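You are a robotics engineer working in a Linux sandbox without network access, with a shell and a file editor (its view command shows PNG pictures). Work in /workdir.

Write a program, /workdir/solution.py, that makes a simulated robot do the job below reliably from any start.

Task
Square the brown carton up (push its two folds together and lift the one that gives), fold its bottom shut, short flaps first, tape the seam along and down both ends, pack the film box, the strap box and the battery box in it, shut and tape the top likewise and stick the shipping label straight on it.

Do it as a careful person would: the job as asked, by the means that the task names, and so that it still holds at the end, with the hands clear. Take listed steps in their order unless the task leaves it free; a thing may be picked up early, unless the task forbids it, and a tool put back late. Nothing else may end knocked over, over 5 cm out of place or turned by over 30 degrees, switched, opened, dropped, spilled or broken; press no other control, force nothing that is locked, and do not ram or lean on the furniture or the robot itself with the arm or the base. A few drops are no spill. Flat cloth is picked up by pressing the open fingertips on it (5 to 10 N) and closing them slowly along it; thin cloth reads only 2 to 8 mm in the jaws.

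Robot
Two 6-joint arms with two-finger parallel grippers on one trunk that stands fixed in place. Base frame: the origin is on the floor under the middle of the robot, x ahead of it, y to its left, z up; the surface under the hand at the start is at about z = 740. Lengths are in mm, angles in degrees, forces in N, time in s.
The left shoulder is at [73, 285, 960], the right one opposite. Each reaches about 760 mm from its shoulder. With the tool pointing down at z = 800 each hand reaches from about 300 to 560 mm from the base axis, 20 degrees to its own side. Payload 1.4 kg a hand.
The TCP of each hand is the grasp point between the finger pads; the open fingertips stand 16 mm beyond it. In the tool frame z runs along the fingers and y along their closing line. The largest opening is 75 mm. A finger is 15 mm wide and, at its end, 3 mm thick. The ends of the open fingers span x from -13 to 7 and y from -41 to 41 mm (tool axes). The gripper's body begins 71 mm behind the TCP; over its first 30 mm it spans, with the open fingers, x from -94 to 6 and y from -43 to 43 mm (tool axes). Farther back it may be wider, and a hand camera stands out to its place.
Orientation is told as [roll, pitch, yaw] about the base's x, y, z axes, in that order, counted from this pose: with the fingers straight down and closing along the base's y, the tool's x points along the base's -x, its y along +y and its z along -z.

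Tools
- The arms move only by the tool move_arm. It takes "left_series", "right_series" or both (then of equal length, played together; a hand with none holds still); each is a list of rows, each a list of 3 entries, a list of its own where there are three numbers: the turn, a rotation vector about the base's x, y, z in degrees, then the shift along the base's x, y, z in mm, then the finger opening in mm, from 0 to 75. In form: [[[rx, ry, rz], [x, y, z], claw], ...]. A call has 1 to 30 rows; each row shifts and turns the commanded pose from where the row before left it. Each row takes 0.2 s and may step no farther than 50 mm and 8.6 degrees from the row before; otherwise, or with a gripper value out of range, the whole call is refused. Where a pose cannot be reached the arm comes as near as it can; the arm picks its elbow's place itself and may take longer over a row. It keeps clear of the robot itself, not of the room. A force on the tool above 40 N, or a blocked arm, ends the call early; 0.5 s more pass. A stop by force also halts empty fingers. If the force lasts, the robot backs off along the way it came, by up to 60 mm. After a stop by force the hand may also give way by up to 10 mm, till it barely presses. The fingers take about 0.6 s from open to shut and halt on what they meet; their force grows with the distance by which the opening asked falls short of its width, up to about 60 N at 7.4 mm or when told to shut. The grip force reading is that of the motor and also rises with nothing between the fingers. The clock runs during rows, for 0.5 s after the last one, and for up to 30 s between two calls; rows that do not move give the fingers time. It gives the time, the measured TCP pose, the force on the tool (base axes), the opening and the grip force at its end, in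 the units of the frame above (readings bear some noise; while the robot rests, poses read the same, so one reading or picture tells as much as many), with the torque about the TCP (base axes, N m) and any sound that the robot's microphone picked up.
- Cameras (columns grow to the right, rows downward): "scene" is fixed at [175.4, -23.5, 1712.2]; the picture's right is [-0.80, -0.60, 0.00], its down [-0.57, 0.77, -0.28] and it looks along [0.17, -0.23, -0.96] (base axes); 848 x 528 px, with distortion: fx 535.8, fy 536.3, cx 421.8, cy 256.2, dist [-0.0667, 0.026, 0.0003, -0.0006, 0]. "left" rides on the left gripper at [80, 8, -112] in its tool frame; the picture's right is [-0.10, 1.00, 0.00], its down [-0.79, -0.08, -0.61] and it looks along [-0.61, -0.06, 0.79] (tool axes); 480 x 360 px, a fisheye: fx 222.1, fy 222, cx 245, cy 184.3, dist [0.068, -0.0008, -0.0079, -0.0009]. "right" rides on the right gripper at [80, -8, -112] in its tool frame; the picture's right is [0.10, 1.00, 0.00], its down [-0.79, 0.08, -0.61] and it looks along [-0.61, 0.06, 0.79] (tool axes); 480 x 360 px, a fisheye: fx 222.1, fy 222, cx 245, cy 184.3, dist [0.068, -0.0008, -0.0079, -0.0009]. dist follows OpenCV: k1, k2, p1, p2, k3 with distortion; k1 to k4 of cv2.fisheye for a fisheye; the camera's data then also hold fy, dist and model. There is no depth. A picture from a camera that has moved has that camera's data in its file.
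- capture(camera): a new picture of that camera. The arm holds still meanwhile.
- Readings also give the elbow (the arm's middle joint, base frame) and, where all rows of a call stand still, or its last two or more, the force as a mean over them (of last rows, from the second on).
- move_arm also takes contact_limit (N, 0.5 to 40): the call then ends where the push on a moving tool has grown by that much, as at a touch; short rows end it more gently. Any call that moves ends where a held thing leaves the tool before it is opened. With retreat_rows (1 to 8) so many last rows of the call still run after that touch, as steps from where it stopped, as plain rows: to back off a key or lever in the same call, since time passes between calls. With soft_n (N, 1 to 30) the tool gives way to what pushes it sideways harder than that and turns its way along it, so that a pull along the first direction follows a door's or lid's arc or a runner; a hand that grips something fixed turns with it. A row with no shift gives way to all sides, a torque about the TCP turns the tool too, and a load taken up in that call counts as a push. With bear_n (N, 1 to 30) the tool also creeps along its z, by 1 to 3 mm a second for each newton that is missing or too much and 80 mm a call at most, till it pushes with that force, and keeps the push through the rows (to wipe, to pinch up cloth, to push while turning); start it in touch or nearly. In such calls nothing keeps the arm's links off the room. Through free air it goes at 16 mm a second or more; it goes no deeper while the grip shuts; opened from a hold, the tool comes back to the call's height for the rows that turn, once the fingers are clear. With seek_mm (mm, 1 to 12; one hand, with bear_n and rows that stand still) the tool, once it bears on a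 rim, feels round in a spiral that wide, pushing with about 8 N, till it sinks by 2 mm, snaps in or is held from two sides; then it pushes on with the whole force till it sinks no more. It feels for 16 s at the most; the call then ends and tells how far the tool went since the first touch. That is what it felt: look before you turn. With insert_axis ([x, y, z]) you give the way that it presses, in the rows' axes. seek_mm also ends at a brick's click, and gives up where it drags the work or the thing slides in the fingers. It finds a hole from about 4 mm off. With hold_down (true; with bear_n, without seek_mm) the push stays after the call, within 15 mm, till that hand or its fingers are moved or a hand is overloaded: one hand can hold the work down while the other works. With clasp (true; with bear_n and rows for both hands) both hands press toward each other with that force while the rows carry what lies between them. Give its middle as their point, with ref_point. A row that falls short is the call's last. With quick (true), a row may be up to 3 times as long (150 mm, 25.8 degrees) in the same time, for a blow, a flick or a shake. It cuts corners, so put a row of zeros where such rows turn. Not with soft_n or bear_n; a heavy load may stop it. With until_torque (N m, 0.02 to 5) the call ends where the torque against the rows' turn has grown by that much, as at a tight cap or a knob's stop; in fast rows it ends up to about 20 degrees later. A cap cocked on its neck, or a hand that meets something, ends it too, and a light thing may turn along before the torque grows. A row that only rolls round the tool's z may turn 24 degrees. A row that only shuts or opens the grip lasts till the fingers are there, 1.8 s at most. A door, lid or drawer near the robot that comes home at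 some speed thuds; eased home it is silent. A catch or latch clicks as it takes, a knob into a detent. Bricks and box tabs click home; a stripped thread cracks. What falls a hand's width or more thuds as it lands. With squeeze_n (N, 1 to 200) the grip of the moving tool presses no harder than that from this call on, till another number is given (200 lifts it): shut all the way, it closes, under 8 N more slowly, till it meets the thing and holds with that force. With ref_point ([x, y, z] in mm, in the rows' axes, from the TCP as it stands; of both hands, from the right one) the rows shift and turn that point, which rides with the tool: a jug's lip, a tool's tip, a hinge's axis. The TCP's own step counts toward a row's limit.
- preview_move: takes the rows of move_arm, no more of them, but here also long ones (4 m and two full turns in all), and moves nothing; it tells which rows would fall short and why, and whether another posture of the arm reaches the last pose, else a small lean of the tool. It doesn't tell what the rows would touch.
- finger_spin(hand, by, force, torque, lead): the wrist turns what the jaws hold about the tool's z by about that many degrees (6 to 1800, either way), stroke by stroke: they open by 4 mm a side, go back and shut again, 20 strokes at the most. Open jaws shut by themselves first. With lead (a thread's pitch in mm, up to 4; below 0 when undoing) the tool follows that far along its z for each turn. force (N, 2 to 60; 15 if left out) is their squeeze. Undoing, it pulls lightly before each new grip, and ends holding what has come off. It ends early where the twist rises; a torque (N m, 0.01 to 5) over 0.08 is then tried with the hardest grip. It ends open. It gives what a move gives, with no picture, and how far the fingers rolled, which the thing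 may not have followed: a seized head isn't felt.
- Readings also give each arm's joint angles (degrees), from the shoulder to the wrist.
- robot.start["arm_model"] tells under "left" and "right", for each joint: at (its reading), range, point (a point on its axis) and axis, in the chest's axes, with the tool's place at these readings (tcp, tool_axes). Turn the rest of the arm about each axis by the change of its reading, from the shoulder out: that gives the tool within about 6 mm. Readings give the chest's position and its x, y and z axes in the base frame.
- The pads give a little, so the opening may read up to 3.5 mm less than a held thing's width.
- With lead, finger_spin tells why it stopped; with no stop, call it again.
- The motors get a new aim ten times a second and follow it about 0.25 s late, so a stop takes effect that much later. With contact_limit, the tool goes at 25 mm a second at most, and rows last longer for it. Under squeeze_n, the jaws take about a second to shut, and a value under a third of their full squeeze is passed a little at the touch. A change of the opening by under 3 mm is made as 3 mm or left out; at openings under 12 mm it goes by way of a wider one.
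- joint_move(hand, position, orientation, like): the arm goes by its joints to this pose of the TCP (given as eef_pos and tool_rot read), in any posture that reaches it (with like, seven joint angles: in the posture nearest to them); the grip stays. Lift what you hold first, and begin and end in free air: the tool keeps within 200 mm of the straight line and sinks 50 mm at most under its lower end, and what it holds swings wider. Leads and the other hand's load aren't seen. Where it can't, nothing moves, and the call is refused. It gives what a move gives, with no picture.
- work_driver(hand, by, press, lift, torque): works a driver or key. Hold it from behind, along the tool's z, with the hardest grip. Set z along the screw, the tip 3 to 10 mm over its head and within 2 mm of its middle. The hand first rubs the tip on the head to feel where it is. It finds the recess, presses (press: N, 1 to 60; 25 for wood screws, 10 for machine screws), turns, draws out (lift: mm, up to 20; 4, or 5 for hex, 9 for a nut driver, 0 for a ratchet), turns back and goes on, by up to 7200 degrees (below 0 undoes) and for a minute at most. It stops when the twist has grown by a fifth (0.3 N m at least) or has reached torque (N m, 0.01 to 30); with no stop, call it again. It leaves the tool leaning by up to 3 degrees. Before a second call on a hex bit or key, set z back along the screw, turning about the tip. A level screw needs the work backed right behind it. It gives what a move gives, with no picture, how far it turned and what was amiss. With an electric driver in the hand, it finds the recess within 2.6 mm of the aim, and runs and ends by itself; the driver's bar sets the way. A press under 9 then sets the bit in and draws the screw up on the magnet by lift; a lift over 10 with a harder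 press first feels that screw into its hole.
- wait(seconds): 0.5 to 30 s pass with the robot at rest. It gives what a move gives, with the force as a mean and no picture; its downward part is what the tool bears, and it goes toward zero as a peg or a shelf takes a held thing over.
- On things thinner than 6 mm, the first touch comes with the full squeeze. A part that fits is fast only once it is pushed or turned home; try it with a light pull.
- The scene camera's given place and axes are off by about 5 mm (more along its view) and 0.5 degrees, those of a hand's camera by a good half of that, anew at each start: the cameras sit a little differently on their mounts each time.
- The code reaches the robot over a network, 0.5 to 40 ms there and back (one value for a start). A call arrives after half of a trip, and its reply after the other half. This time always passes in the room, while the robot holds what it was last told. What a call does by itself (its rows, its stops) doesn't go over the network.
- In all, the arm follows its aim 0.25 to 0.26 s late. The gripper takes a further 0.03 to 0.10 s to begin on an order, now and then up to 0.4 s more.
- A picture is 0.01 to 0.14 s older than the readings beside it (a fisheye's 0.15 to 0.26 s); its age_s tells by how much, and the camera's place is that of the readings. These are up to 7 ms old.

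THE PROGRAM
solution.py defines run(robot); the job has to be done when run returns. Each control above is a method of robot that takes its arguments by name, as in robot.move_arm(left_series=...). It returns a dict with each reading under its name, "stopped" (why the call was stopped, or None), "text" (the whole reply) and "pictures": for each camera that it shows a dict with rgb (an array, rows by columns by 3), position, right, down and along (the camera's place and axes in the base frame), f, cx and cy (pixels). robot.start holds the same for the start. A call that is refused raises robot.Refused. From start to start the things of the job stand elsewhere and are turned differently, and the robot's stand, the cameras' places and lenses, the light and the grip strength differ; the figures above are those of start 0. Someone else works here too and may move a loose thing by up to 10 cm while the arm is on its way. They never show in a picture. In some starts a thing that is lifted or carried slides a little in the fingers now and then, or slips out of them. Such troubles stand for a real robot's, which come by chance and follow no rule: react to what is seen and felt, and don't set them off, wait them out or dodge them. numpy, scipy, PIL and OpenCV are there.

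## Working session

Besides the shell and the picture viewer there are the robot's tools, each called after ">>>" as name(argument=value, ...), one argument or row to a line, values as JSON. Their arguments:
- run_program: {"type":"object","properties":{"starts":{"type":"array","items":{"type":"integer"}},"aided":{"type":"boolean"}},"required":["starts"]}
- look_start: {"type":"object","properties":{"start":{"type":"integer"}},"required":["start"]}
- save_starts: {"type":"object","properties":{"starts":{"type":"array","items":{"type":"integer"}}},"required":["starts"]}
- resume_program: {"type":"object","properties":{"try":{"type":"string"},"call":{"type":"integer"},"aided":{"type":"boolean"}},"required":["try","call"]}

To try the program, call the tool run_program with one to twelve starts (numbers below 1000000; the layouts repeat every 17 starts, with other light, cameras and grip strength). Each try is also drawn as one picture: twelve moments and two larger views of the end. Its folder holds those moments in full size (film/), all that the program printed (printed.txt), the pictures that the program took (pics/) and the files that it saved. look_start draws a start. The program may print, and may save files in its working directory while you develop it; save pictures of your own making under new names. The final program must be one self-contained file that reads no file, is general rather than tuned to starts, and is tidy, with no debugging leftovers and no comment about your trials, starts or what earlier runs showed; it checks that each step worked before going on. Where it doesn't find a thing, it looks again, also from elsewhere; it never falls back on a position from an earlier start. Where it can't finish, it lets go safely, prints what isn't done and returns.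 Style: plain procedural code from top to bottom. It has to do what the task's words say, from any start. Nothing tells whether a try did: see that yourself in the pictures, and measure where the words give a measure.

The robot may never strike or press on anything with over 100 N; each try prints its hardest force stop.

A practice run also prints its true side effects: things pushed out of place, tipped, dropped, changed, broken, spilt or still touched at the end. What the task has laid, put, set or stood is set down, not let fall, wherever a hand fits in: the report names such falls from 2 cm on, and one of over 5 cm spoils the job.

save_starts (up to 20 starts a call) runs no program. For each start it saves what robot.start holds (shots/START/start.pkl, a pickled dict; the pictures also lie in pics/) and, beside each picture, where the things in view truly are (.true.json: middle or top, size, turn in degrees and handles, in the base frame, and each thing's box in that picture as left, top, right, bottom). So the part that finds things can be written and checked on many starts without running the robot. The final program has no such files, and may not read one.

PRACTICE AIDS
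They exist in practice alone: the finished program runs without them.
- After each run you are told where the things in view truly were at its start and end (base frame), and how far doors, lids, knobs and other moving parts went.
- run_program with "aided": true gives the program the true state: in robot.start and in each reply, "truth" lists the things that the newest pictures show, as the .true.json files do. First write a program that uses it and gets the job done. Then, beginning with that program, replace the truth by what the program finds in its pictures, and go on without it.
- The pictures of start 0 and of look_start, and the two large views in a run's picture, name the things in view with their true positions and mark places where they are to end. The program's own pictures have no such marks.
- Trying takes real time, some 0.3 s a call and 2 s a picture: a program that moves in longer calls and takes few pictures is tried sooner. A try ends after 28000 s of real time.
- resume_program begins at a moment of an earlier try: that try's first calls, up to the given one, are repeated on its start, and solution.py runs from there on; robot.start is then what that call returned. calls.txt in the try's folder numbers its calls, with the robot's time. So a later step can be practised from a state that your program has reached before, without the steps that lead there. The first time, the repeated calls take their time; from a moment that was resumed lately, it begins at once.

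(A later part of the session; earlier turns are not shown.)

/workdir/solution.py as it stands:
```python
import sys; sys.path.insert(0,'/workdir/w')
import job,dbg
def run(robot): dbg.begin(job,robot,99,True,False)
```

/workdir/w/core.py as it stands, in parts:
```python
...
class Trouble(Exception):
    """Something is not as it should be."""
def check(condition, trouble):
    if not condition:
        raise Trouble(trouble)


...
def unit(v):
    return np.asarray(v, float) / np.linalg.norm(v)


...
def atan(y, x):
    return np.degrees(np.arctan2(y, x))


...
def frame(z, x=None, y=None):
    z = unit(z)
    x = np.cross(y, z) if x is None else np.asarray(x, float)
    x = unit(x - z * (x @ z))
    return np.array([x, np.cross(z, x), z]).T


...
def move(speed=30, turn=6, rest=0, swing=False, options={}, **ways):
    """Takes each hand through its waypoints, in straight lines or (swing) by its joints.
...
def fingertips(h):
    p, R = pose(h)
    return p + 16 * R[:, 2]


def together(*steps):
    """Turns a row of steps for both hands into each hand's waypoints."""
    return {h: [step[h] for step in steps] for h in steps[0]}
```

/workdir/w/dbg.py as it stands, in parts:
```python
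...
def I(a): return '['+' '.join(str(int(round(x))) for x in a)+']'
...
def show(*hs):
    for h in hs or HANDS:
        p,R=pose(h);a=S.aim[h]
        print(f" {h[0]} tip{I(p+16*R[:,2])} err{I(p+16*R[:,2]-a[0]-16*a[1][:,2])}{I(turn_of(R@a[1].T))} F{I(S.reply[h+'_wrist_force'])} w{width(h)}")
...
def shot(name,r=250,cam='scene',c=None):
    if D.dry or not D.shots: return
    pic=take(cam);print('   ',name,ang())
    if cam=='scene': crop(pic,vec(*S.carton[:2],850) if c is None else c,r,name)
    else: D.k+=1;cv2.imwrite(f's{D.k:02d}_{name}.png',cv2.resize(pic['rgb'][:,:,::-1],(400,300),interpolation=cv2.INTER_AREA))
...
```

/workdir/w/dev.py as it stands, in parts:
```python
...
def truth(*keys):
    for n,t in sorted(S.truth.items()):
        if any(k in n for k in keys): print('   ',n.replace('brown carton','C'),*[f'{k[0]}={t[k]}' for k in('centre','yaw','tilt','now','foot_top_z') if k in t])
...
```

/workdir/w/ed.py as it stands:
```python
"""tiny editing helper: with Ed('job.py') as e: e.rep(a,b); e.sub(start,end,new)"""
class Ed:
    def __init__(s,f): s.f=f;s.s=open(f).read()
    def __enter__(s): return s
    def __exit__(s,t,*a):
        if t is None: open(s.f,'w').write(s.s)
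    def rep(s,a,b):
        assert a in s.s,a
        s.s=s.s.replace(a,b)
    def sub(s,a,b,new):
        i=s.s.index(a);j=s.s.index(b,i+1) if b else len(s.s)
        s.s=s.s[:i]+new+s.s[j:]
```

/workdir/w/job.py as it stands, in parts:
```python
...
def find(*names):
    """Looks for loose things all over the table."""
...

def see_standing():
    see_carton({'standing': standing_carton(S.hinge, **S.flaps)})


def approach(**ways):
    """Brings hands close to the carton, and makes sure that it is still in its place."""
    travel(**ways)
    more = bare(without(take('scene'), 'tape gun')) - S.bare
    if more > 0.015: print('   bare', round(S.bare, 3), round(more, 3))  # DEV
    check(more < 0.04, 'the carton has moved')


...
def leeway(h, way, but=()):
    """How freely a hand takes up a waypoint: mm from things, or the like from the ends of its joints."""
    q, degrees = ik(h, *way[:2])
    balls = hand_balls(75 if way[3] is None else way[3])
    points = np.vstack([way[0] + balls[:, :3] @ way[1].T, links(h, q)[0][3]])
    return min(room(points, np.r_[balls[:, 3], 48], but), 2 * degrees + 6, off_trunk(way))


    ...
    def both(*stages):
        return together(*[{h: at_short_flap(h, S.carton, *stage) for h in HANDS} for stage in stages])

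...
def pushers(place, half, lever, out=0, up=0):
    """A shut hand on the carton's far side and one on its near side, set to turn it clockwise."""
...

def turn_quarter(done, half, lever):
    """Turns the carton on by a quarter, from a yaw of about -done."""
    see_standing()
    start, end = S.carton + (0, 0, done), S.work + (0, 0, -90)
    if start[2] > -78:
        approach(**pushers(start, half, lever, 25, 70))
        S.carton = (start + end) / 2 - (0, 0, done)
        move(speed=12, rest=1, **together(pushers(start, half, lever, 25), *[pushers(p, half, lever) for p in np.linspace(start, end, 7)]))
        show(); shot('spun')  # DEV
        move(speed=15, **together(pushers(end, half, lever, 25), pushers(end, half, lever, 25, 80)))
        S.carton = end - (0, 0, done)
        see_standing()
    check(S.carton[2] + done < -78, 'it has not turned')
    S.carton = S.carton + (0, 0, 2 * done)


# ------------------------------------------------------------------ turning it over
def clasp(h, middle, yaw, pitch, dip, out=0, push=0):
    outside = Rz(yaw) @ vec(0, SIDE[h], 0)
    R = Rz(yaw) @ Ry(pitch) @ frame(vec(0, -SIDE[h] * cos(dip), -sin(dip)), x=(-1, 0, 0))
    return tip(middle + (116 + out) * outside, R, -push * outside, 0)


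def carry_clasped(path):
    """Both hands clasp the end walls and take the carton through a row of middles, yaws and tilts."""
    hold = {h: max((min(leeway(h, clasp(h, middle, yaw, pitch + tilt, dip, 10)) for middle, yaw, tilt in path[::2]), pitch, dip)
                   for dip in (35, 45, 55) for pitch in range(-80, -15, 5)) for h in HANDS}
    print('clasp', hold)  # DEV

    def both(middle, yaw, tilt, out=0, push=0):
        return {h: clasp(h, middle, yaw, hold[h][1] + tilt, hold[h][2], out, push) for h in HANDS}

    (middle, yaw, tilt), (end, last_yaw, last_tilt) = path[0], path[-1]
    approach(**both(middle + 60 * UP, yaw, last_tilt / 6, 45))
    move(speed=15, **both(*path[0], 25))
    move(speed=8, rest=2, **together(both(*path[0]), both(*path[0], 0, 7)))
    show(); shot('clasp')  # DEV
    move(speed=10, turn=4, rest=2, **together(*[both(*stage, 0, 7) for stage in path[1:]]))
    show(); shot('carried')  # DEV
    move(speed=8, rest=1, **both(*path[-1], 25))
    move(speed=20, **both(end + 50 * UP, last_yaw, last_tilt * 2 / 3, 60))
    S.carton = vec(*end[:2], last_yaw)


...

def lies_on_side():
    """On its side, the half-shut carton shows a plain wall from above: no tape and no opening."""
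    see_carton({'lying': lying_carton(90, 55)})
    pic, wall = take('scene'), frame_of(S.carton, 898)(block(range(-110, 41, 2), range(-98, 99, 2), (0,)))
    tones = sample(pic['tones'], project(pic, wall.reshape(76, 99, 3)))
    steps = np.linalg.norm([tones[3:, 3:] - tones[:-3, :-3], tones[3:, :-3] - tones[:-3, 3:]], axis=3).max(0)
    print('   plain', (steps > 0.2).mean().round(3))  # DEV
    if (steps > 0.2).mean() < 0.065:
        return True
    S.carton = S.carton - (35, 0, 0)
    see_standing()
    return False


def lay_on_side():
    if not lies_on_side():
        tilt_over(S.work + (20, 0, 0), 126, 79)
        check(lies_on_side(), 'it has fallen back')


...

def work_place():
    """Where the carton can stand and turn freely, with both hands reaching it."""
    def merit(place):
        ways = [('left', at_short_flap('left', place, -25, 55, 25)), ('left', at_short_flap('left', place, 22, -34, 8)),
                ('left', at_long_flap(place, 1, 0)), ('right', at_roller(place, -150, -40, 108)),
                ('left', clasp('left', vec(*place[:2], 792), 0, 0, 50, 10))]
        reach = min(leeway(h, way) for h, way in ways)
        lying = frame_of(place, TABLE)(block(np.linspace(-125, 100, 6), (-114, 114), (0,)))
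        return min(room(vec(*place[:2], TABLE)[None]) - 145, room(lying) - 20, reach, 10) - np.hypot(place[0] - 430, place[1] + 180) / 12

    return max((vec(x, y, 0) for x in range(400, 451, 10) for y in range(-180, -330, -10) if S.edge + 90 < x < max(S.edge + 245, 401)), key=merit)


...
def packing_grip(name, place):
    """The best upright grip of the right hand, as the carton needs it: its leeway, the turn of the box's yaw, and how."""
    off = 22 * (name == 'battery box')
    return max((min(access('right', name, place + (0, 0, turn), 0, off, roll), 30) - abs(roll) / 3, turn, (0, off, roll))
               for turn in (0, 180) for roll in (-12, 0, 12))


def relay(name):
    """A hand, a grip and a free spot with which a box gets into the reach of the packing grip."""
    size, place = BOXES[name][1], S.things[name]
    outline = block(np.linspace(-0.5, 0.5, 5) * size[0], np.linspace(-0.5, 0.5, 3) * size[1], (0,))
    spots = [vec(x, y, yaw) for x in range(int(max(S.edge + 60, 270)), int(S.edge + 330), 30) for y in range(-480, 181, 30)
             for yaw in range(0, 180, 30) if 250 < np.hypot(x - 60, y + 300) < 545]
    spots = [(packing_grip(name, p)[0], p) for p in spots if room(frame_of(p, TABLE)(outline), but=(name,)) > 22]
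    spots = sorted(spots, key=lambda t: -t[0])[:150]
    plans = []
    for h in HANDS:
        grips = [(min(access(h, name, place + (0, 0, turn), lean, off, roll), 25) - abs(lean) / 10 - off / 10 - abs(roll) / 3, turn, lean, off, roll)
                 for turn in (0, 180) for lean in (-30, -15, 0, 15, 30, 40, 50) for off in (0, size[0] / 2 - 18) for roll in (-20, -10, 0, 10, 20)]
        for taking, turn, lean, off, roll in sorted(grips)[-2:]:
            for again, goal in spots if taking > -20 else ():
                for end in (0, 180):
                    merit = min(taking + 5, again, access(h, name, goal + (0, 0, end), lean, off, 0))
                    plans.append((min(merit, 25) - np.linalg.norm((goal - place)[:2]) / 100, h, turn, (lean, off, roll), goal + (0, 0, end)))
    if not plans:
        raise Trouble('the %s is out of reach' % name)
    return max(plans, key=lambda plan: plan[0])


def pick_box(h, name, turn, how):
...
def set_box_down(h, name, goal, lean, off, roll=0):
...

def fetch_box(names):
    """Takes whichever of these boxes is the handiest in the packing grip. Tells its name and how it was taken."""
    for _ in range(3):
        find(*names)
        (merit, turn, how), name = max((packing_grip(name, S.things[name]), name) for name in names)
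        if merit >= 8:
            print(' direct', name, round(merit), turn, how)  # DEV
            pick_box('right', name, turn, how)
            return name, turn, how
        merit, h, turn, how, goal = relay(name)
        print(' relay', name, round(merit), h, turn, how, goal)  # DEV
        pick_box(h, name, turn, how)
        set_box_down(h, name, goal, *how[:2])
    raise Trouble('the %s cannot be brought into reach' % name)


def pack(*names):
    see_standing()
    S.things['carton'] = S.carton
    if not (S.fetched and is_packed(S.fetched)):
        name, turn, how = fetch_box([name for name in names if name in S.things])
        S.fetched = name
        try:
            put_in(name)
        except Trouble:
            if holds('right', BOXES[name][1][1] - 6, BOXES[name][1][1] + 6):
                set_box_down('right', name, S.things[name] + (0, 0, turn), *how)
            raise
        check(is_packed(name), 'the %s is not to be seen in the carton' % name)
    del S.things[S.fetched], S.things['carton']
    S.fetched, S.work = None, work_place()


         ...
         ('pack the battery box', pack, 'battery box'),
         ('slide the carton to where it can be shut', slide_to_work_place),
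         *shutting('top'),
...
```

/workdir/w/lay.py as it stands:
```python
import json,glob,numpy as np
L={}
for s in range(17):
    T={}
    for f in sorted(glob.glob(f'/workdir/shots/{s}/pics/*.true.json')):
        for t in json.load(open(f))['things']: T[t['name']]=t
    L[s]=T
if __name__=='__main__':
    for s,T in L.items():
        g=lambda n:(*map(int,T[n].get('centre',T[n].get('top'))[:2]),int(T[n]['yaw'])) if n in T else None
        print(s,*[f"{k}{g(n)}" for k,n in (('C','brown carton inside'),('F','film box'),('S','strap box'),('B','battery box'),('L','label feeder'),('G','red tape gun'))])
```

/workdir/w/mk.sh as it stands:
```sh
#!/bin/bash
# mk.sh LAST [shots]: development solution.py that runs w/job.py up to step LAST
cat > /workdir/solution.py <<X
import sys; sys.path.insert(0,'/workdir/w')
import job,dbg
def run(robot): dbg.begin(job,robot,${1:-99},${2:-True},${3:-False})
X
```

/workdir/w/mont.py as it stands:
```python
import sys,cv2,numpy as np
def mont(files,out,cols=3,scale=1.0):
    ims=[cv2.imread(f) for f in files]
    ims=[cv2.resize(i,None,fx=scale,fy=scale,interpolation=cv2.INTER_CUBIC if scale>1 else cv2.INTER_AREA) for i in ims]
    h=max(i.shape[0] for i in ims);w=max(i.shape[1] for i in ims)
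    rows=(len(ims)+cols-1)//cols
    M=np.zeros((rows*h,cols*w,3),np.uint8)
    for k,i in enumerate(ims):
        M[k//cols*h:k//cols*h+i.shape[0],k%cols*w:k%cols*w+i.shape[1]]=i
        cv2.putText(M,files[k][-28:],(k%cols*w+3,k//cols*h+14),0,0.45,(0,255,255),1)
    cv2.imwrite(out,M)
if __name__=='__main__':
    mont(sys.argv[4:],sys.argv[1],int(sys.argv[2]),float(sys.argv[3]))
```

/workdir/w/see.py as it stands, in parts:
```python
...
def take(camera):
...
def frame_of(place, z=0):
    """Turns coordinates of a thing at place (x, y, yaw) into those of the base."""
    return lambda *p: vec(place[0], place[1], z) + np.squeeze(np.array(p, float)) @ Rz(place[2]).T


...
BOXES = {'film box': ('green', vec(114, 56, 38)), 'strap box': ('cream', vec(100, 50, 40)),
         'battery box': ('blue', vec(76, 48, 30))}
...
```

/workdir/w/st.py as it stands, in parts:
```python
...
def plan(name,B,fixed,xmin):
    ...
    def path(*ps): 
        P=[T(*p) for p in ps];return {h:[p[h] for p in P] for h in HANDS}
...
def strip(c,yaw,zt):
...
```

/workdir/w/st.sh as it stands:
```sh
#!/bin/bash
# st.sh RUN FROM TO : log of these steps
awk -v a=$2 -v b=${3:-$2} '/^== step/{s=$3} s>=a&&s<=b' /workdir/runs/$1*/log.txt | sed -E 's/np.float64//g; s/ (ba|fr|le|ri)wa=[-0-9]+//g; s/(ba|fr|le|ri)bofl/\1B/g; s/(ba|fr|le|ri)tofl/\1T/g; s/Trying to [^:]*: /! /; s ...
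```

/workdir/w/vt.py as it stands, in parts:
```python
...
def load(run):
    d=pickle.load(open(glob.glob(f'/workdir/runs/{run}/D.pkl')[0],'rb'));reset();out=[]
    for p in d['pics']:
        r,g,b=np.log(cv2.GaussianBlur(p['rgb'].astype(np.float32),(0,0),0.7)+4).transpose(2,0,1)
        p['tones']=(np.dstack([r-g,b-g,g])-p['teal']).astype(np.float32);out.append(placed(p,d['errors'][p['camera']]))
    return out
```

```bash
cd /workdir/w; python3 - <<'E'
import pickle
from dbg import I
for r in ('097_start56','097_start57'):
    D=pickle.load(open(f'/workdir/runs/{r}/D.pkl','rb'));last={}
    print(r,[l.strip()[8:].split(' t')[0] for l in open(f'/workdir/runs/{r}/log.txt') if l.startswith('==')])
    for p in D['pics']:
        for n in ('film box','strap box','battery box'):
            t=p['truth'].get(n)
            if t:
                v=I([*t['centre'],t['yaw']])
                if last.get(n)!=v: print('  ',p['call'],n,v);last[n]=v
E
N=30 ./st.sh 097_start57 14
```

```text
097_start56 ['0 call 0', '1 call 51', '2 call 53', '3 call 111', '4 call 148', '5 call 160', '6 call 178', '7 call 197', '8 call 243', '9 call 259', '10 call 271', '11 call 300', '12 call 323', '13 call 358', '14 call 380']
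   3 film box [563 -100 759 -13]
   3 strap box [355 -21 760 -143]
   3 battery box [267 148 755 -52]
   63 film box [622 -108 759 15]
   103 film box [631 -92 759 1]
   103 strap box [357 -13 760 -146]
   371 strap box [430 -215 955 -92]
   374 strap box [400 -205 778 -92]
   380 strap box [397 -205 767 -92]
097_start57 ['0 call 0', '1 call 51', '2 call 53', '3 call 98', '4 call 119', '5 call 131', '6 call 150', '7 call 169', '8 call 215', '9 call 231', '10 call 243', '11 call 272', '12 call 295', '13 call 330', '14 call 370']
   3 film box [585 -34 759 -140]
   3 strap box [379 -10 760 -82]
   3 battery box [251 42 755 142]
   94 film box [588 -28 759 -140]
   94 strap box [380 -6 760 -82]
   349 strap box [368 2 760 0]
   361 strap box [427 -216 958 86]
   364 strap box [397 -206 775 86]
   370 strap box [394 -205 767 86]
   390 film box [606 -42 759 -138]
== step 14 call 370 t 789.0
  scene [421 -205 -3] q0.85 standing  [351 -208 792] 86.0 90
  see film box scene [580 -26 40] q0.83  true [588 -28 759] -140.0
 relay film box 4 left 0 (0, 0, -20) [390.   0. 150.]
  see film box left [585 -33 40] q0.82  true [588 -28 759] -140.0
 l tip[594 -44 789] err[6 -7 29][-2 -2 0] F[4 -2 12] w74.8
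! the film box is not in the fingers.
STOP ["left hand out of reach, approached as far as the arm can: row 1 (row 1: the arm can't take that pose from this po
  scene [421 -205 -3] q0.85 standing  [351 -208 792] 86.0 90
  see film box scene [598 -39 42] q0.84  true [606 -42 759] -138.0
! the film box is out of reach.
  scene [421 -205 -3] q0.85 standing  [351 -208 792] 86.0 90
  see film box scene [598 -39 42] q0.84  true [606 -42 759] -138.0
! the film box is out of reach.
  scene [421 -205 -3] q0.85 standing  [351 -208 792] 86.0 90
  see film box scene [598 -40 43] q0.84  true [606 -42 759] -138.0
! the film box is out of reach.
Not done: pack the second long box; pack the battery box; slide the carton to where it can be shut; fold the short top f
END t 835.2 calls 395
```

```bash
cd /workdir/w; python3 - <<'E'
import pickle
from lay import L
from dbg import I
G=pickle.load(open('gun.pkl','rb'))
for k in range(17):
    T=L[k]
    print(k,'edge',int(G[k][0]-214),*[n[:3]+I([*T[n]['centre'][:2],T[n]['yaw']]) for n in ('brown carton','film box','strap box','battery box','shipping label') if n in T],'gun',I(G[k]), [n+I([*t['centre'][:2],t['yaw']]) for n,t in T.items() if 'leaf' in n or 'clip' in n])
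E
```

```text
0 edge 150 bro[317 -256 -66] fil[485 -88 177] str[314 -70 33] bat[304 76 45] shi[493 83 -116] gun [364 -666] []
1 edge 300 bro[489 -273 -110] fil[607 -103 -176] str[463 -73 5] bat[518 119 5] shi[705 29 -98] gun [514 -666] []
2 edge 250 bro[450 -255 -90] fil[575 -94 159] str[371 -16 -1] bat[455 103 -18] shi[555 50 -90] gun [464 -666] []
3 edge 300 bro[458 -169 -97] fil[540 37 -99] str[375 62 147] bat[533 206 91] shi[653 169 -125] gun [514 -566] ['carton leaflet[760 -244 -94]']
4 edge 200 bro[429 -92 -87] fil[505 111 12] str[359 144 35] bat[299 252 -76] shi[504 303 -73] gun [414 -466] []
5 edge 200 bro[360 -220 -78] fil[563 -100 -13] str[355 -21 -143] bat[267 148 -52] shi[496 157 -104] gun [414 -616] []
6 edge 200 fil[585 -34 -140] str[379 -10 -82] bat[251 42 142] shi[505 100 -90] gun [414 -616] []
7 edge 200 bro[391 -138 -86] fil[529 60 175] str[367 78 55] bat[363 308 100] shi[500 229 -72] gun [414 -516] ['carton leaflet[739 -113 -79]']
8 edge 300 bro[475 -157 -91] fil[542 49 -7] str[399 57 -156] bat[361 163 -52] shi[530 216 -103] gun [514 -566] []
9 edge 150 bro[290 -83 -90] fil[482 106 173] str[348 175 11] bat[359 276 -166] shi[459 227 -96] gun [364 -516] []
10 edge 350 bro[546 -250 -102] fil[609 -36 20] str[468 -23 150] bat[440 110 75] shi[615 176 -117] gun [564 -616] []
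11 edge 250 bro[438 -129 -58] fil[347 106 178] str[571 90 -21] bat[434 312 160] shi[570 236 -67] gun [464 -516] []
12 edge 200 bro[387 -297 -107] fil[430 -77 -96] str[286 -63 106] bat[329 142 -158] shi[528 49 -89] gun [414 -666] []
13 edge 300 bro[575 -266 -114] fil[681 -52 -22] str[413 -71 -21] bat[387 47 114] shi[513 119 -69] gun [514 -666] []
14 edge 150 bro[274 -119 -89] fil[427 43 -26] str[277 97 -101] bat[266 263 172] shi[428 264 -116] gun [364 -516] ['carton leaflet[663 -126 -102]']
15 edge 350 fil[684 59 25] str[438 132 -30] bat[488 291 -56] shi[651 192 -80] gun [564 -516] []
16 edge 250 fil[590 92 1] str[390 107 -8] bat[395 232 62] shi[540 213 -56] gun [464 -516] []
```

```bash
cd /workdir/runs; for d in 097_start5[678] 097_start70; do echo $d; N=30 W=150 X="plain|scene" ../w/st.sh $d 11 12 | sed -E 's/ (baB|frB|leB|riB)=[0-9]+//g' | cut -c1-110; done; python3 ../w/mont.py /tmp/a.png 4 0.9 $(ls 097_start57/s*_{clasp,carried}.png | sort | head -4) $(ls 097_start58/s*_{clasp,carried}.png | sort | head -4)
```

```text
097_start56
== step 11 call 300 t 654.4
clasp {'left': ((48.974137326913734), -55, 35), 'right': ((43.052443624902), -80, 55)}
 l tip[388 -91 870] err[-1 -2 4][-1 0 -1] F[-5 12 2] w0.0
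 r tip[401 -311 861] err[-10 4 -5][2 2 1] F[0 -10 2] w0.0
    clasp  leT=1 [510 -194 867] 95.0 90
 l tip[448 -90 852] err[-2 -4 4][-1 -1 -1] F[-13 9 1] w0.0
 r tip[448 -309 853] err[-2 5 5][2 0 0] F[-5 -6 2] w0.0
    carried  leT=1 [453 -203 742] 89.0 0
== step 12 call 323 t 700.0
clasp {'left': ((30.15726886270589), -45, 35), 'right': ((47.078931287735486), -75, 55)}
 l tip[418 -89 824] err[0 -2 5][-1 0 0] F[-2 10 0] w0.0
 r tip[404 -309 815] err[-10 5 -4][2 2 1] F[-1 -8 2] w0.0
    clasp  leT=1 [457 -203 742] 86.0 0
 l tip[432 -90 840] err[2 -4 16][-2 -1 -1] F[-12 10 3] w0.0
 r tip[419 -309 837] err[-11 4 13][2 2 -1] F[-10 -6 4] w0.0
    carried  leT=2 riT=2 [309 -196 793] 87.0 90
clasp {'left': ((39.64521247797234), -20, 55), 'right': ((81.10602754224715), -20, 45)}
 l tip[388 -92 803] err[2 -4 7][-1 -1 0] F[-4 11 -1] w0.0
 r tip[365 -310 796] err[-9 4 0][2 2 0] F[2 -10 0] w0.0
    clasp  leT=2 riT=2 [309 -198 793] 86.0 90
 l tip[434 -91 801] err[4 -5 5][-1 -1 0] F[-6 11 1] w0.0
 r tip[423 -311 797] err[-7 2 1][1 1 0] F[-7 -4 1] w0.0
    carried  leT=2 riT=2 [360 -201 794] 89.0 90
097_start57
== step 11 call 272 t 601.6
clasp {'left': ((29.887496979118737), -50, 45), 'right': ((33.982316133039475), -75, 55)}
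 l tip[360 -91 870] err[0 0 4][-1 0 0] F[-5 14 2] w0.0
 r tip[382 -311 864] err[-8 6 -2][1 2 1] F[2 -10 1] w0.0
    clasp  leT=1 [490 -197 867] 96.0 90
 l tip[441 -99 853] err[1 -2 5][-1 -1 0] F[-10 9 0] w0.0
 r tip[436 -315 854] err[-4 8 6][2 1 0] F[-9 -3 1] w0.0
    carried  leT=1 [441 -213 742] 89.0 0
== step 12 call 295 t 647.7
clasp {'left': ((26.431259157163808), -50, 45), 'right': ((47.03550549448505), -70, 55)}
 l tip[400 -90 826] err[0 0 7][-1 0 0] F[-2 12 1] w0.0
 r tip[389 -310 814] err[-11 7 -5][2 2 1] F[-2 -11 2] w0.0
    clasp  leT=1 [441 -206 742] 88.0 0
 l tip[425 -100 834] err[5 -3 10][-2 -1 0] F[-11 10 2] w0.0
 r tip[423 -317 832] err[3 6 8][2 -1 -1] F[-8 -4 3] w0.0
    carried  leT=1 [353 -210 894] 87.0 143
clasp {'left': ((22.911815952234633), -20, 35), 'right': ((80.9726440996319), -25, 45)}
 l tip[315 -81 800] err[-1 0 4][-1 0 0] F[-1 9 -2] w0.0
 r tip[308 -302 796] err[-10 5 0][1 2 0] F[2 -12 1] w0.0
    clasp  leT=1 [254 -194 792] 87.0 90
 l tip[422 -100 805] err[2 -3 9][-1 -2 -1] F[-5 9 3] w0.0
 r tip[412 -319 796] err[-8 4 0][1 2 0] F[-6 -2 1] w0.0
    carried  leT=1 [358 -210 793] 86.0 90
PARKLAG left [-2 7 14]
097_start58
== step 11 call 269 t 590.2
clasp {'left': ((50.032532073282255), -45, 35), 'right': ((42.30010136542187), -80, 55)}
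 l tip[378 -70 868] err[-3 1 2][-1 0 0] F[-5 11 2] w0.0
 r tip[397 -292 860] err[-8 5 -6][2 2 1] F[1 -8 0] w0.0
    clasp  leT=1 [496 -175 867] 96.0 90
 l tip[444 -69 848] err[-6 -2 0][-1 0 0] F[-14 8 1] w0.0
 r tip[452 -288 855] err[2 6 7][1 -1 0] F[-7 -5 2] w0.0
    carried  leT=1 [385 -182 769] 89.0 33
== step 12 call 291 t 634.8
clasp {'left': ((30.798675700447802), -55, 35), 'right': ((28.490143584013452), -70, 45)}
 l tip[325 -63 821] err[-3 1 2][-1 0 -1] F[-1 12 -1] w0.0
 r tip[319 -287 820] err[-4 4 1][2 1 0] F[1 -6 3] w0.0
    clasp  leT=1 [364 -181 743] 87.0 0
 l tip[424 -72 843] err[-6 -5 19][-4 0 -1] F[-10 8 4] w0.0
 r tip[423 -286 841] err[-7 7 17][3 3 -1] F[-10 -3 4] w0.0
    carried  frT=-1 leT=2 riT=2 [417 -176 792] 84.0 90
clasp {'left': ((69.40607949741297), -20, 55), 'right': ((60.82930552552587), -20, 55)}
 l tip[513 -76 804] err[-2 -4 8][-1 -1 0] F[-9 14 1] w0.0
 r tip[477 -290 792] err[-7 6 -4][1 2 1] F[4 -10 -3] w0.0
    clasp  frT=-1 leT=1 riT=2 [420 -175 795] 82.0 90
 l tip[431 -69 796] err[1 -2 0][-2 0 0] F[8 2 -1] w0.0
 r tip[422 -289 792] err[-8 5 -4][0 2 0] F[5 -7 -3] w0.0
    carried  frT=-1 leT=1 riT=2 [353 -179 792] 88.0 90
097_start70
== step 11 call 265 t 589.1
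clasp {'left': ((27.58515998719028), -45, 45), 'right': ((26.71747266860853), -75, 55)}
 l tip[352 -129 868] err[-2 -1 2][-1 0 -1] F[-5 15 1] w0.0
 r tip[366 -348 864] err[-5 6 -2][2 1 0] F[1 -9 0] w0.0
    clasp  leT=1 [476 -241 867] 94.0 90
 l tip[420 -130 853] err[0 -4 5][-2 0 0] F[-12 12 1] w0.0
 r tip[419 -346 854] err[-1 7 6][2 1 -1] F[-8 -3 1] w0.0
    carried  leT=1 [370 -246 764] 89.0 25
== step 12 call 288 t 636.4
clasp {'left': ((3.920222804878108), -55, 35), 'right': ((32.74662398255011), -70, 55)}
STOP ["left hand out of reach, approached as far as the arm can: row 1 (row 1: the arm would meet the robot's 
! an arm was stopped on its way.
UNREACH right [ 300. -429. 1070.] [ -61.    1.  101.   99.   16. -118.]
clasp {'left': ((1.8638123250323417), -55, 35), 'right': ((32.74969558026677), -70, 55)}
STOP ["left hand out of reach, approached as far as the arm can: row 1 (row 1: the arm would meet the robot's 
! an arm was stopped on its way.
UNREACH right [ 304. -432. 1070.] [ -61.    3.  100.  100.   16. -119.]
clasp {'left': ((2.890660813249781), -55, 35), 'right': ((32.75370193163149), -70, 55)}
STOP ["left hand out of reach, approached as far as the arm can: row 1 (row 1: the arm would meet the robot's 
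! an arm was stopped on its way.
UNREACH right [ 302. -432. 1070.] [ -61.    3.  100.  101.   16. -121.]
clasp {'left': ((1.8638123250323417), -55, 35), 'right': ((32.76091301127371), -70, 55)}
STOP ["left hand out of reach, approached as far as the arm can: row 1 (row 1: the arm would meet the robot's 
! an arm was stopped on its way.
UNREACH right [ 304. -432. 1070.] [ -61.    3.  100.  100.   16. -120.]
Not done: set it upright; pack the first long box; pack the second long box; pack the battery box; slide the c
END t 758.1 calls 352
```

View /tmp/a.png

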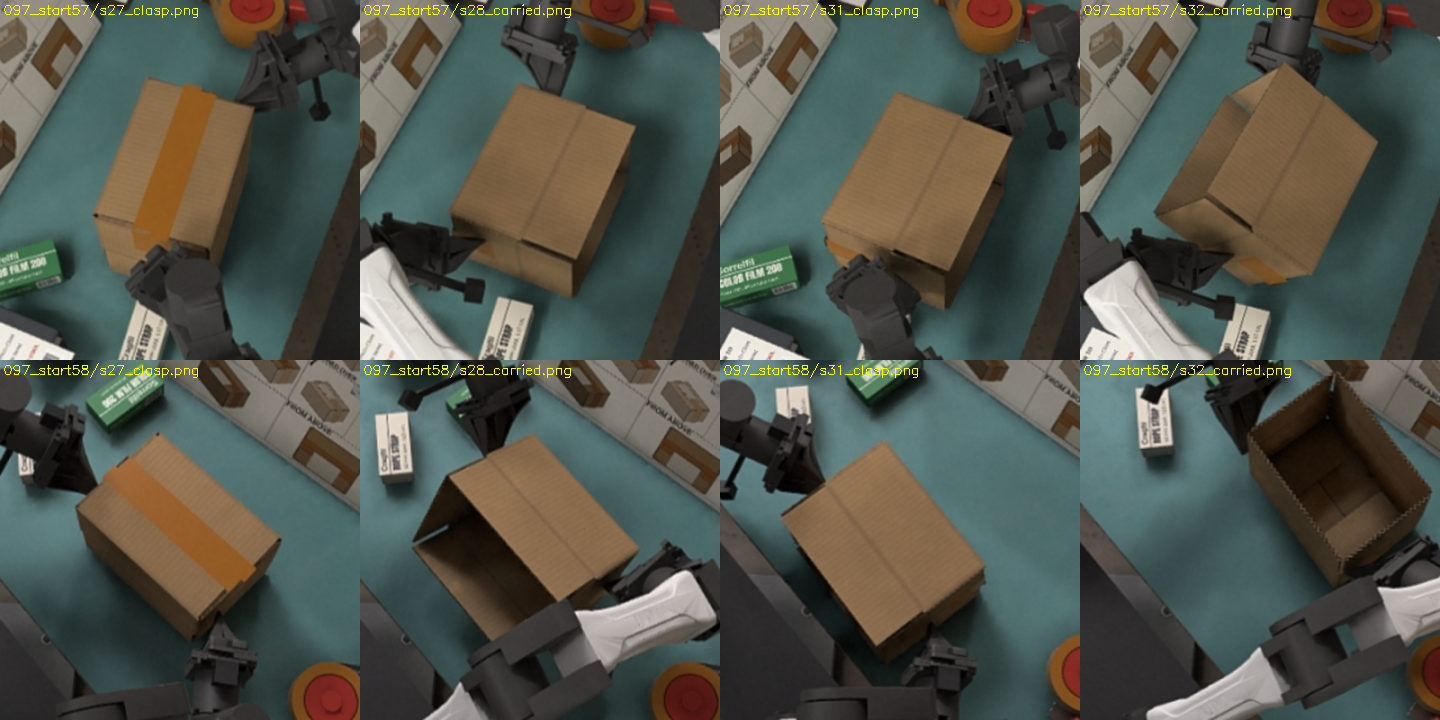

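```bash
cd /workdir/w; cp job.py job_v4.py; python3 - <<'E'
from ed import Ed
with Ed('job.py') as e:
    e.rep("""    move(speed=10, turn=4, rest=2, **together(*[both(*stage, 0, 7) for stage in path[1:]]))
""","""    for stage in path[1:]: move(speed=10, turn=4, **both(*stage, 0, 7)); pivot(stage)  # DEV
    move(speed=10, turn=4, rest=2, **both(*path[-1], 0, 7))
""")
s=open('dbg.py').read()
s+='''
def pivot(stage):
    take('scene');t=D.truth.get('brown carton');w=D.truth.get('brown carton back wall');i=D.truth.get('brown carton inside')
    print('  P',I(stage[0]),stage[2],'tips',*[I(fingertips(h)) for h in HANDS],'F',*[I(S.reply[h+'_wrist_force']) for h in HANDS],t and (I(t['centre']),t['yaw'],t['tilt']),w and I(w['centre']))
'''
open('dbg.py','w').write(s)
E
./mk.sh 12 True True
```

```text
(no output)
```

>>> resume_program(
  try="097_start58",
  call=269,
  aided=true,
)

```text
start 58: the program ran to its end; ended at 679 s after 72 calls; force stops 0; side effects: none; picture: runs/098_start58/film.png
truly, at the start (base frame, mm): brown carton middle [391.0, -138.0, 742.0], turned -86.0 degrees; film box middle [529.0, 60.0, 759.0], turned 175.0 degrees; brown carton inside top [346.0, -141.0, 818.0], turned -86.0 degrees; strap box middle [367.0, 78.0, 760.0], turned 55.0 degrees; battery box middle [363.0, 308.0, 755.0], turned 100.0 degrees; shipping label middle [500.0, 229.0, 815.0], turned -72.0 degrees; brown carton left bottom flap middle [304.0, -109.0, 748.0], turned to 0.0 degrees (shut 90.0, open 0.0); brown carton front bottom flap middle [302.0, -144.0, 742.0], turned to 0.0 degrees (shut 90.0, open 0.0); brown carton left wall middle [388.0, -103.0, 748.0], turned to 2.0 degrees (shut 90.0, open 0.0); label feeder middle [525.0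, 237.0, 777.0], turned -72.0 degrees; brown carton left top flap middle [473.0, -97.0, 748.0], turned to 0.0 degrees (shut 90.0, open 0.0); brown carton back bottom flap middle [313.0, -294.0, 751.0], turned to 0.0 degrees (shut 90.0, open 0.0); brown carton front top flap middle [480.0, -132.0, 742.0], turned to 0.0 degrees (shut 90.0, open 0.0); brown carton back wall middle [401.0, -288.0, 751.0], turned to 178.0 degrees (shut 90.0, open 0.0); brown carton back top flap middle [490.0, -281.0, 751.0], turned to 0.0 degrees (shut 90.0, open 0.0); carton leaflet middle [739.0, -114.0, 873.0], turned -79.0 degrees
truly, at the end (base frame, mm): brown carton middle [331.0, -178.0, 792.0], turned 87.0 degrees; film box middle [530.0, 64.0, 759.0], turned 178.0 degrees; brown carton inside top [408.0, -182.0, 748.0], turned 87.0 degrees; strap box middle [368.0, 89.0, 760.0], turned 55.0 degrees; battery box middle [363.0, 308.0, 755.0], turned 100.0 degrees; shipping label middle [500.0, 229.0, 815.0], turned -72.0 degrees
truly, parts that move: brown carton left bottom flap turns from 90 (shut) to 0 (open) degrees: 0 at the start, 0 to 152.8 on the way, 89.8 at the end; brown carton front bottom flap turns from 90 (shut) to 0 (open) degrees: 0 at the start, -1.5 to 90.3 on the way, 90.1 at the end; brown carton left wall turns from 90 (shut) to 0 (open) degrees: 2 at the start, 2 to 135 on the way, 87.4 at the end; brown carton left top flap turns from 90 (shut) to 0 (open) degrees: 0 at the start, 0 to 1.9 on the way, 1.1 at the end; brown carton back bottom flap turns from 90 (shut) to 0 (open) degrees: 0 at the start, -21 to 90 on the way, 89.6 at the end; brown carton front top flap turns from 90 (shut) to 0 (open) degrees: 0 at the start, 0 to 4.5 on the way, 0.8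 at the end; brown carton back wall turns from 90 (shut) to 0 (open) degrees: 178 at the start, 45 to 178 on the way, 92.6 at the end; brown carton back top flap turns from 90 (shut) to 0 (open) degrees: 0 at the start, -0.7 to 5.4 on the way, 0.7 at the end
```

```bash
cd /workdir/runs; cat $(ls -d 0*|tail -1)/log.txt | sed -E 's/ (baB|frB|leB|riB)=[0-9]+//g; s/np.float64//g' | grep -v "see carton" | cut -c1-170
```

```text
== step 11 call 269 t 590.2
   plain 0.121
clasp {'left': ((50.032532073282255), -45, 35), 'right': ((42.30010136542187), -80, 55)}
 l tip[376 -71 867] err[-5 0 1][-1 0 -1] F[-4 12 1] w0.0
 r tip[397 -292 861] err[-8 5 -5][2 2 1] F[1 -11 2] w0.0
    clasp  babofl=90 bawa=92 frbofl=90 lebofl=90 letofl=1 lewa=88 ribofl=92 riwa=88 [496 -175 866] 96.0 90
  P [391 -184 901] 5 tips [377 -73 901] [403 -294 907] F [-3 5 -5] [0 -6 -4] ('[492 -177 859]', 97.0, 66) [352 -186 922]
  P [374 -183 920] 18 tips [363 -71 916] [384 -293 924] F [-2 6 -5] [-1 -7 -3] ('[354 -192 794]', 93.0, 12) [384 -180 945]
  P [358 -182 929] 31 tips [348 -70 926] [365 -291 930] F [-6 9 -1] [-3 -4 -2] ('[355 -188 801]', 93.0, 2) [359 -179 955]
  P [341 -182 930] 44 tips [332 -68 924] [345 -290 929] F [-8 9 -1] [-4 -4 -2] ('[311 -188 802]', 92.0, 14) [348 -178 951]
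  P [359 -182 919] 55 tips [353 -68 914] [364 -290 918] F [-7 8 -1] [-5 -3 -3] ('[330 -188 792]', 91.0, 14) [368 -178 941]
  P [391 -181 899] 66 tips [385 -68 894] [393 -289 898] F [-9 8 0] [-6 -4 -2] ('[359 -186 772]', 91.0, 15) [400 -178 920]
  P [422 -180 874] 72 tips [417 -69 873] [422 -289 881] F [-10 7 2] [-7 -5 3] ('[376 -185 760]', 90.0, 21) [432 -179 903]
  P [450 -180 848] 72 tips [445 -69 847] [455 -289 857] F [-13 7 2] [-7 -6 2] ('[383 -183 770]', 89.0, 35) [471 -178 896]
 l tip[444 -69 847] err[-6 -2 -1][-1 -1 0] F[-13 7 1] w0.0
 r tip[455 -288 856] err[5 5 8][1 -1 0] F[-5 -6 2] w0.0
    carried  babofl=90 bawa=93 frbofl=90 lebofl=90 letofl=1 lewa=88 riwa=87 [383 -183 770] 89.0 35
   plain 0.0
== step 12 call 306 t 639.1
   plain 0.0
clasp {'left': ((27.14693074566145), -55, 35), 'right': ((28.490143584013452), -70, 45)}
 l tip[321 -61 820] err[-3 2 1][-1 0 0] F[-2 12 -4] w0.0
 r tip[318 -286 820] err[-5 4 1][2 1 0] F[0 -5 5] w0.0
    clasp  babofl=90 bawa=93 frbofl=90 lebofl=90 letofl=1 lewa=88 riwa=87 [359 -178 743] 88.0 0
  P [330 -177 852] 5 tips [327 -66 856] [333 -290 856] F [-2 6 -5] [-1 -6 -2] ('[333 -182 764]', 89.0, 26) [400 -177 902]
  P [326 -178 868] 18 tips [322 -65 867] [326 -288 872] F [-1 6 -5] [-2 -4 -3] ('[306 -180 772]', 88.0, 37) [399 -178 894]
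  P [322 -178 877] 31 tips [317 -66 874] [321 -287 876] F [-4 8 -1] [-4 -4 0] ('[286 -179 781]', 84.0, 50) [404 -183 879]
  P [317 -178 879] 44 tips [316 -69 882] [321 -288 880] F [-5 8 1] [-4 -3 -1] ('[272 -179 789]', 83.0, 60) [406 -186 865]
  P [339 -179 873] 55 tips [339 -70 877] [343 -288 872] F [-5 8 1] [-4 -3 -2] ('[275 -179 795]', 84.0, 73) [422 -185 840]
  P [370 -179 858] 66 tips [368 -70 861] [372 -288 858] F [-7 7 2] [-6 -3 0] ('[285 -180 800]', 86.0, 89) [439 -184 803]
  P [401 -180 841] 72 tips [397 -68 842] [402 -288 841] F [-9 8 2] [-7 -4 0] ('[310 -179 793]', 88.0, 90) [464 -179 792]
  P [430 -180 824] 72 tips [427 -70 838] [422 -289 841] F [-10 9 3] [-9 -5 5] ('[331 -179 793]', 87.0, 90) [484 -181 792]
 l tip[427 -69 837] err[-3 -3 13][-3 -1 -1] F[-10 8 3] w0.0
 r tip[422 -289 841] err[-8 5 17][2 3 -1] F[-9 -6 5] w0.0
    carried  babofl=90 bawa=93 lebofl=90 letofl=1 lewa=87 ribofl=90 ritofl=2 riwa=87 [331 -179 793] 87.0 90
   plain 0.511
== step 13 call 341 t 678.1
END t 678.1 calls 341
```

```bash
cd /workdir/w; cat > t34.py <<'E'
import sys,pickle,time
from job import *
import job
from lay import L
from multiprocessing import Pool
GUN=pickle.load(open('gun.pkl','rb'))
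def setup(K):
    T=L[K];S.arm=dict(DRAWING);S.edge=GUN[K][0]-214;S.height=1010;S.hinge=917
    S.things={n:vec(*T[n]['centre'][:2],T[n]['yaw']) for n in BOXES};S.things['tape gun']=vec(*GUN[K],10)
    t=T['shipping label'];S.things['label']=vec(*t['centre'][:2],t['yaw']+90)
def one(a):
    K,pl,cart=a;setup(K)
    if pl: S.things['film box']=vec(*pl)
    w=work_place() if cart is None else vec(*cart,0);S.things['carton']=w;S.hinge=846;o=f'{K} {I(w)}'
    for n in (['film box'] if pl else BOXES):
        m=packing_grip(n,S.things[n])[0]
        if m>=8: o+=f' | {n[:3]} D{m:.0f}';continue
        try: r=relay(n);o+=f' | {n[:3]} {r[0]:.0f} {r[1][0]} {I(r[3])}'
        except Trouble: o+=f' | {n[:3]} none'
    return o
if __name__=='__main__':
    A=[(k,None,None) for k in range(17)]+[(5,(631,-92,1),c) for c in ((432,-202),(400,-300),(370,-300))]+[(6,p,c) for p in ((588,-28,40),(606,-42,42)) for c in ((421,-205),(400,-300))]
    print('\n'.join(Pool(2).map(one,A,1)))
E
time python3 t34.py; N=12 ./st.sh 097_start69 0
```

```text
0 [400 -270 0] | fil D21 | str D30 | bat D30
1 [420 -260 0] | fil 19 r [30 0 10] | str D19 | bat 24 l [30 0 0]
2 [420 -250 0] | fil 22 r [30 0 0] | str D30 | bat 24 l [15 20 0]
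3 [430 -180 0] | fil 4 l [15 0 -10] | str D30 | bat -298 l [0 0 0]
4 [430 -180 0] | fil 24 l [30 0 0] | str 25 l [15 0 0] | bat 23 l [0 0 0]
5 [400 -260 0] | fil 24 r [15 0 -10] | str D30 | bat D30
6 [430 -220 0] | fil -5 l [-30 39 -20] | str 25 l [30 0 0] | bat D30
7 [430 -180 0] | fil 22 l [30 0 0] | str 25 l [0 0 0] | bat 24 l [15 0 0]
8 [430 -180 0] | fil 20 r [30 0 -10] | str D12 | bat D23
9 [400 -180 0] | fil 13 l [0 0 -10] | str 25 l [30 0 0] | bat 23 l [30 20 0]
10 [450 -230 0] | fil 9 r [40 0 0] | str D20 | bat 25 l [0 0 0]
11 [430 -180 0] | fil D26 | str 24 l [30 0 0] | bat 22 l [0 20 0]
12 [420 -290 0] | fil 25 l [15 0 -10] | str D29 | bat D26
13 [400 -260 0] | fil 17 r [50 0 -20] | str D15 | bat D30
14 [400 -180 0] | fil D30 | str D30 | bat 14 r [0 0 20]
15 [450 -180 0] | fil 15 l [50 39 10] | str D12 | bat 22 l [15 0 0]
16 [430 -180 0] | fil 22 l [30 0 0] | str D26 | bat 23 l [15 0 0]
5 [432 -202 0] | fil none
5 [400 -300 0] | fil 24 r [50 0 0]
5 [370 -300 0] | fil 24 r [50 0 0]
6 [421 -205 0] | fil -4 l [0 0 -20]
6 [400 -300 0] | fil 24 r [30 0 0]
6 [421 -205 0] | fil none
6 [400 -300 0] | fil 24 r [40 0 0]
== step 0 call 0 t 0.0
  scene [487 -272 -13] q0.79 0  [489 -273 742] -110.0 0
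  scene [499 -280 -20] q0.89 0  [489 -273 742] -110.0 0
! the carton has moved.
  scene [499 -280 -20] q0.89 0  [489 -273 742] -110.0 0
  scene [499 -280 -20] q0.89 0  [489 -273 742] -110.0 0
calibration [ 491.3 -268.5  -19.4  303.4  999.8 -922.   271.4] 0.23491565172995943
real	1m12.072s
user	2m21.533s
sys	0m0.083s
```

```bash
cd /workdir/w; python3 - <<'E'
from ed import Ed
with Ed('job.py') as e:
    e.sub("def turn_quarter(","def lies_on_side(",'''def turn_quarter(done, half, lever):
    """Turns the carton on by a quarter, from a yaw of about -done."""
    goal = S.work - (0, 0, done + 90)
    see_standing()
    if S.carton[2] - goal[2] > 35:
        start = S.carton + (0, 0, done)
        end = vec(*np.clip(goal, start - 25, start + 25)[:2], -90)
        approach(**pushers(start, half, lever, 25, 70))
        S.carton = (start + end) / 2 - (0, 0, done)
        way = [pushers(place, half, lever) for place in np.linspace(start, end, 7)]
        move(speed=12, rest=1, **together(pushers(start, half, lever, 25), *way))
        show(); shot('spun')  # DEV
        move(speed=15, **together(pushers(end, half, lever, 25), pushers(end, half, lever, 25, 80)))
        S.carton = end - (0, 0, done)
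        see_standing()
    check(S.carton[2] - goal[2] < 35, 'it has not turned')
    stand_at(goal)
    S.carton = S.carton + (0, 0, 2 * done)


# ------------------------------------------------------------------ moving it and turning it over
def clasp(h, middle, yaw, pitch, dip, half, push=0):
    """The shut fingers against the wall on their side, half a carton's breadth from its middle."""
    outside = Rz(yaw) @ vec(0, SIDE[h], 0)
    R = Rz(yaw) @ Ry(pitch) @ frame(vec(0, -SIDE[h] * cos(dip), -sin(dip)), x=(-1, 0, 0))
    return tip(middle + (half + 2) * outside, R, -push * outside, 0)


def carry_clasped(path, half=114):
    """Both hands clasp the carton and go through a row of middles, yaws and tilts."""
    def freedom(h, pitch, dip):
        return min(leeway(h, clasp(h, middle, yaw, pitch + tilt, dip, half + 10)) for middle, yaw, tilt in path)

    def both(middle, yaw, tilt, out=0, push=0):
        return {h: clasp(h, middle, yaw, pitch + tilt, dip, half + out, push) for h, (pitch, dip) in holding.items()}

    postures = [(pitch, dip) for pitch in range(-80, 30, 5) for dip in (35, 45, 55)]
    holding = {h: max(postures, key=lambda posture: freedom(h, *posture)) for h in HANDS}
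    print('clasp', holding, I([freedom(h, *holding[h]) for h in HANDS]))  # DEV
    (middle, yaw, tilt), (end, last_yaw, last_tilt) = path[0], path[-1]
    approach(**both(middle + 60 * UP, yaw, last_tilt / 6, 45))
    move(speed=15, **both(*path[0], 25))
    move(speed=8, rest=2, **together(both(*path[0]), both(*path[0], 0, 11)))
    pivot(path[0])  # DEV
    move(speed=10, turn=4, rest=4, **together(*[both(*stage, 0, 11) for stage in path[1:-1]]))
    pivot(path[-2])  # DEV
    move(speed=8, rest=1, **both(*path[-1], 0, 11))
    pivot(path[-1]); shot('carried')  # DEV
    move(speed=8, rest=1, **together(both(*path[-1], 0, 2), both(*path[-1], 25)))
    move(speed=20, **both(end + 50 * UP, last_yaw, last_tilt * 2 / 3, 60))


def astray(goal):
    return (abs(S.carton - goal) > (24, 24, 10)).any()


def slide_to(goal, z):
    """Slides the carton to a goal at which it stands lengthwise or crosswise, holding it at height z."""
    places = np.linspace(S.carton, goal, 4)
    S.carton = places[0]
    carry_clasped([(vec(x, y, z), yaw - goal[2], 0) for x, y, yaw in places], 79 if goal[2] % 180 else 114)
    S.carton = goal


def stand_at(goal):
    if astray(goal):
        slide_to(goal, S.hinge - 45)
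        see_standing()
        check(not astray(goal), 'it has not come along')


def back_to_work_place():
    see_standing()
    stand_at(S.work)


def tilt_over(goal, height, nearer, depth):
    """Lifts the carton by a point at that height and nearer than its middle, so that it swings onto its far side,
    which is depth beyond the middle, and sets it down at the goal."""
    start, end = vec(*frame_of(S.carton)(-nearer, 0, 0)[:2], TABLE + height), vec(*goal[:2], TABLE + nearer + depth)
    top = TABLE + np.hypot(height, nearer + depth) + 15
    carry_clasped([(start, S.carton[2], 0), (vec(*start[:2], top), S.carton[2], 36),
                   (vec(*end[:2], top), 0, 72), (end + (5, 0, -2), 0, 72)])
    S.carton = goal


''')
    e.sub("def lay_on_side(","def work_place(",'''def lying_place():
    return vec(max(S.work[0] + 15, 430), S.work[1], 0)


def lay_on_side():
    if not lies_on_side():
        stand_at(S.work)
        tilt_over(lying_place(), 129, 38, 79)
        check(lies_on_side(), 'it has fallen back')


def set_upright():
    S.hinge, S.flaps = 846, dict(far=0, near=0, short=0)
    lying = lies_on_side()
    if lying and astray(lying_place()):
        slide_to(lying_place(), TABLE + 70)
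        lying = lies_on_side()
    if lying:
        tilt_over(S.work, 79, 25, 55)
        check(not lies_on_side(), 'it has fallen back')
    S.height = 1010
    stand_at(S.work)


''')
    e.rep('''def work_place():
    """Where the carton can stand and turn freely, with both hands reaching it."""''','''def work_place(wanted=(430, -180)):
    """Where, near the wanted place, the carton can stand and turn freely, with both hands reaching it."""''')
    e.rep("('left', clasp('left', vec(*place[:2], 792), 0, 0, 50, 10))]","('left', clasp('left', vec(*place[:2], 792), 0, 0, 50, 124))]")
    e.rep("- np.hypot(place[0] - 430, place[1] + 180) / 12","- np.hypot(*(place[:2] - wanted)) / 12")
    e.rep("""    if not plans:
        raise Trouble('the %s is out of reach' % name)
    return max(plans, key=lambda plan: plan[0])""","""    return max(plans, key=lambda plan: plan[0], default=(-99, None, None, None, None))""")
    e.sub("def fetch_box(","def pack(",'''def fetch_box(names):
    """Takes whichever of these boxes is the handiest in the packing grip, and tells its name and how it was taken.
    A box that is out of that grip's reach is brought nearer first; a carton that is in the way is slid aside."""
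    for _ in range(4):
        find(*names)
        S.things['carton'] = S.carton
        (merit, turn, how), name = max((packing_grip(name, S.things[name]), name) for name in names)
        if merit >= 8:
            print(' direct', name, round(merit), turn, how)  # DEV
            pick_box('right', name, turn, how)
            return name, turn, how
        (merit, h, turn, how, goal), name = max(((relay(name), name) for name in names), key=lambda plan: plan[0][0])
        print(' relay', name, round(merit), h, turn, how, goal)  # DEV
        del S.things['carton']
        aside = work_place((400, -320))
        if merit < 10 and astray(aside):
            stand_at(aside)
        else:
            check(merit > -15, 'the %s is out of reach' % name)
            pick_box(h, name, turn, how)
            set_box_down(h, name, goal, *how[:2])
    raise Trouble('no box can be brought into reach')


''')
    e.rep("""    see_standing()
    S.things['carton'] = S.carton
    if not (S.fetched""","""    see_standing()
    if not (S.fetched""")
    e.rep("""    del S.things[S.fetched], S.things['carton']
""","""    del S.things[S.fetched], S.things['carton']
""")
    e.rep("('slide the carton to where it can be shut', slide_to_work_place)","('slide the carton to where it can be shut', back_to_work_place)")
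    e.rep("    S.carton = places[0]\n","")
s=open('dbg.py').read()
i=s.index('def pivot(')
s=s[:i]+'''def pivot(stage):
    if D.dry or not D.shots: return
    take('scene');t=D.truth.get('brown carton');w=D.truth.get('brown carton back wall');o=''
    if t and w:
        a,b=vec(*t['centre']),vec(*w['centre']);u=unit(b-a);v=np.cross(u,Rz(stage[1])[:,1]);v=-v
        o=f"theta {atan(u[2],-u[0]):.0f} mid {I((a+b)/2)} grip "+' '.join(I([(fingertips(h)-(a+b)/2)@k for k in (u,v)]) for h in HANDS)
    print('  P',I(stage[0]),stage[2],o,'Fy',I([S.reply[h+'_wrist_force'][1] for h in HANDS]))
'''
open('dbg.py','w').write(s)
E
grep -n "S.things\['carton'\]\|slide_to_work_place" job.py
```

```text
870:        S.things['carton'] = S.carton
878:        del S.things['carton']
901:    del S.things[S.fetched], S.things['carton']
```

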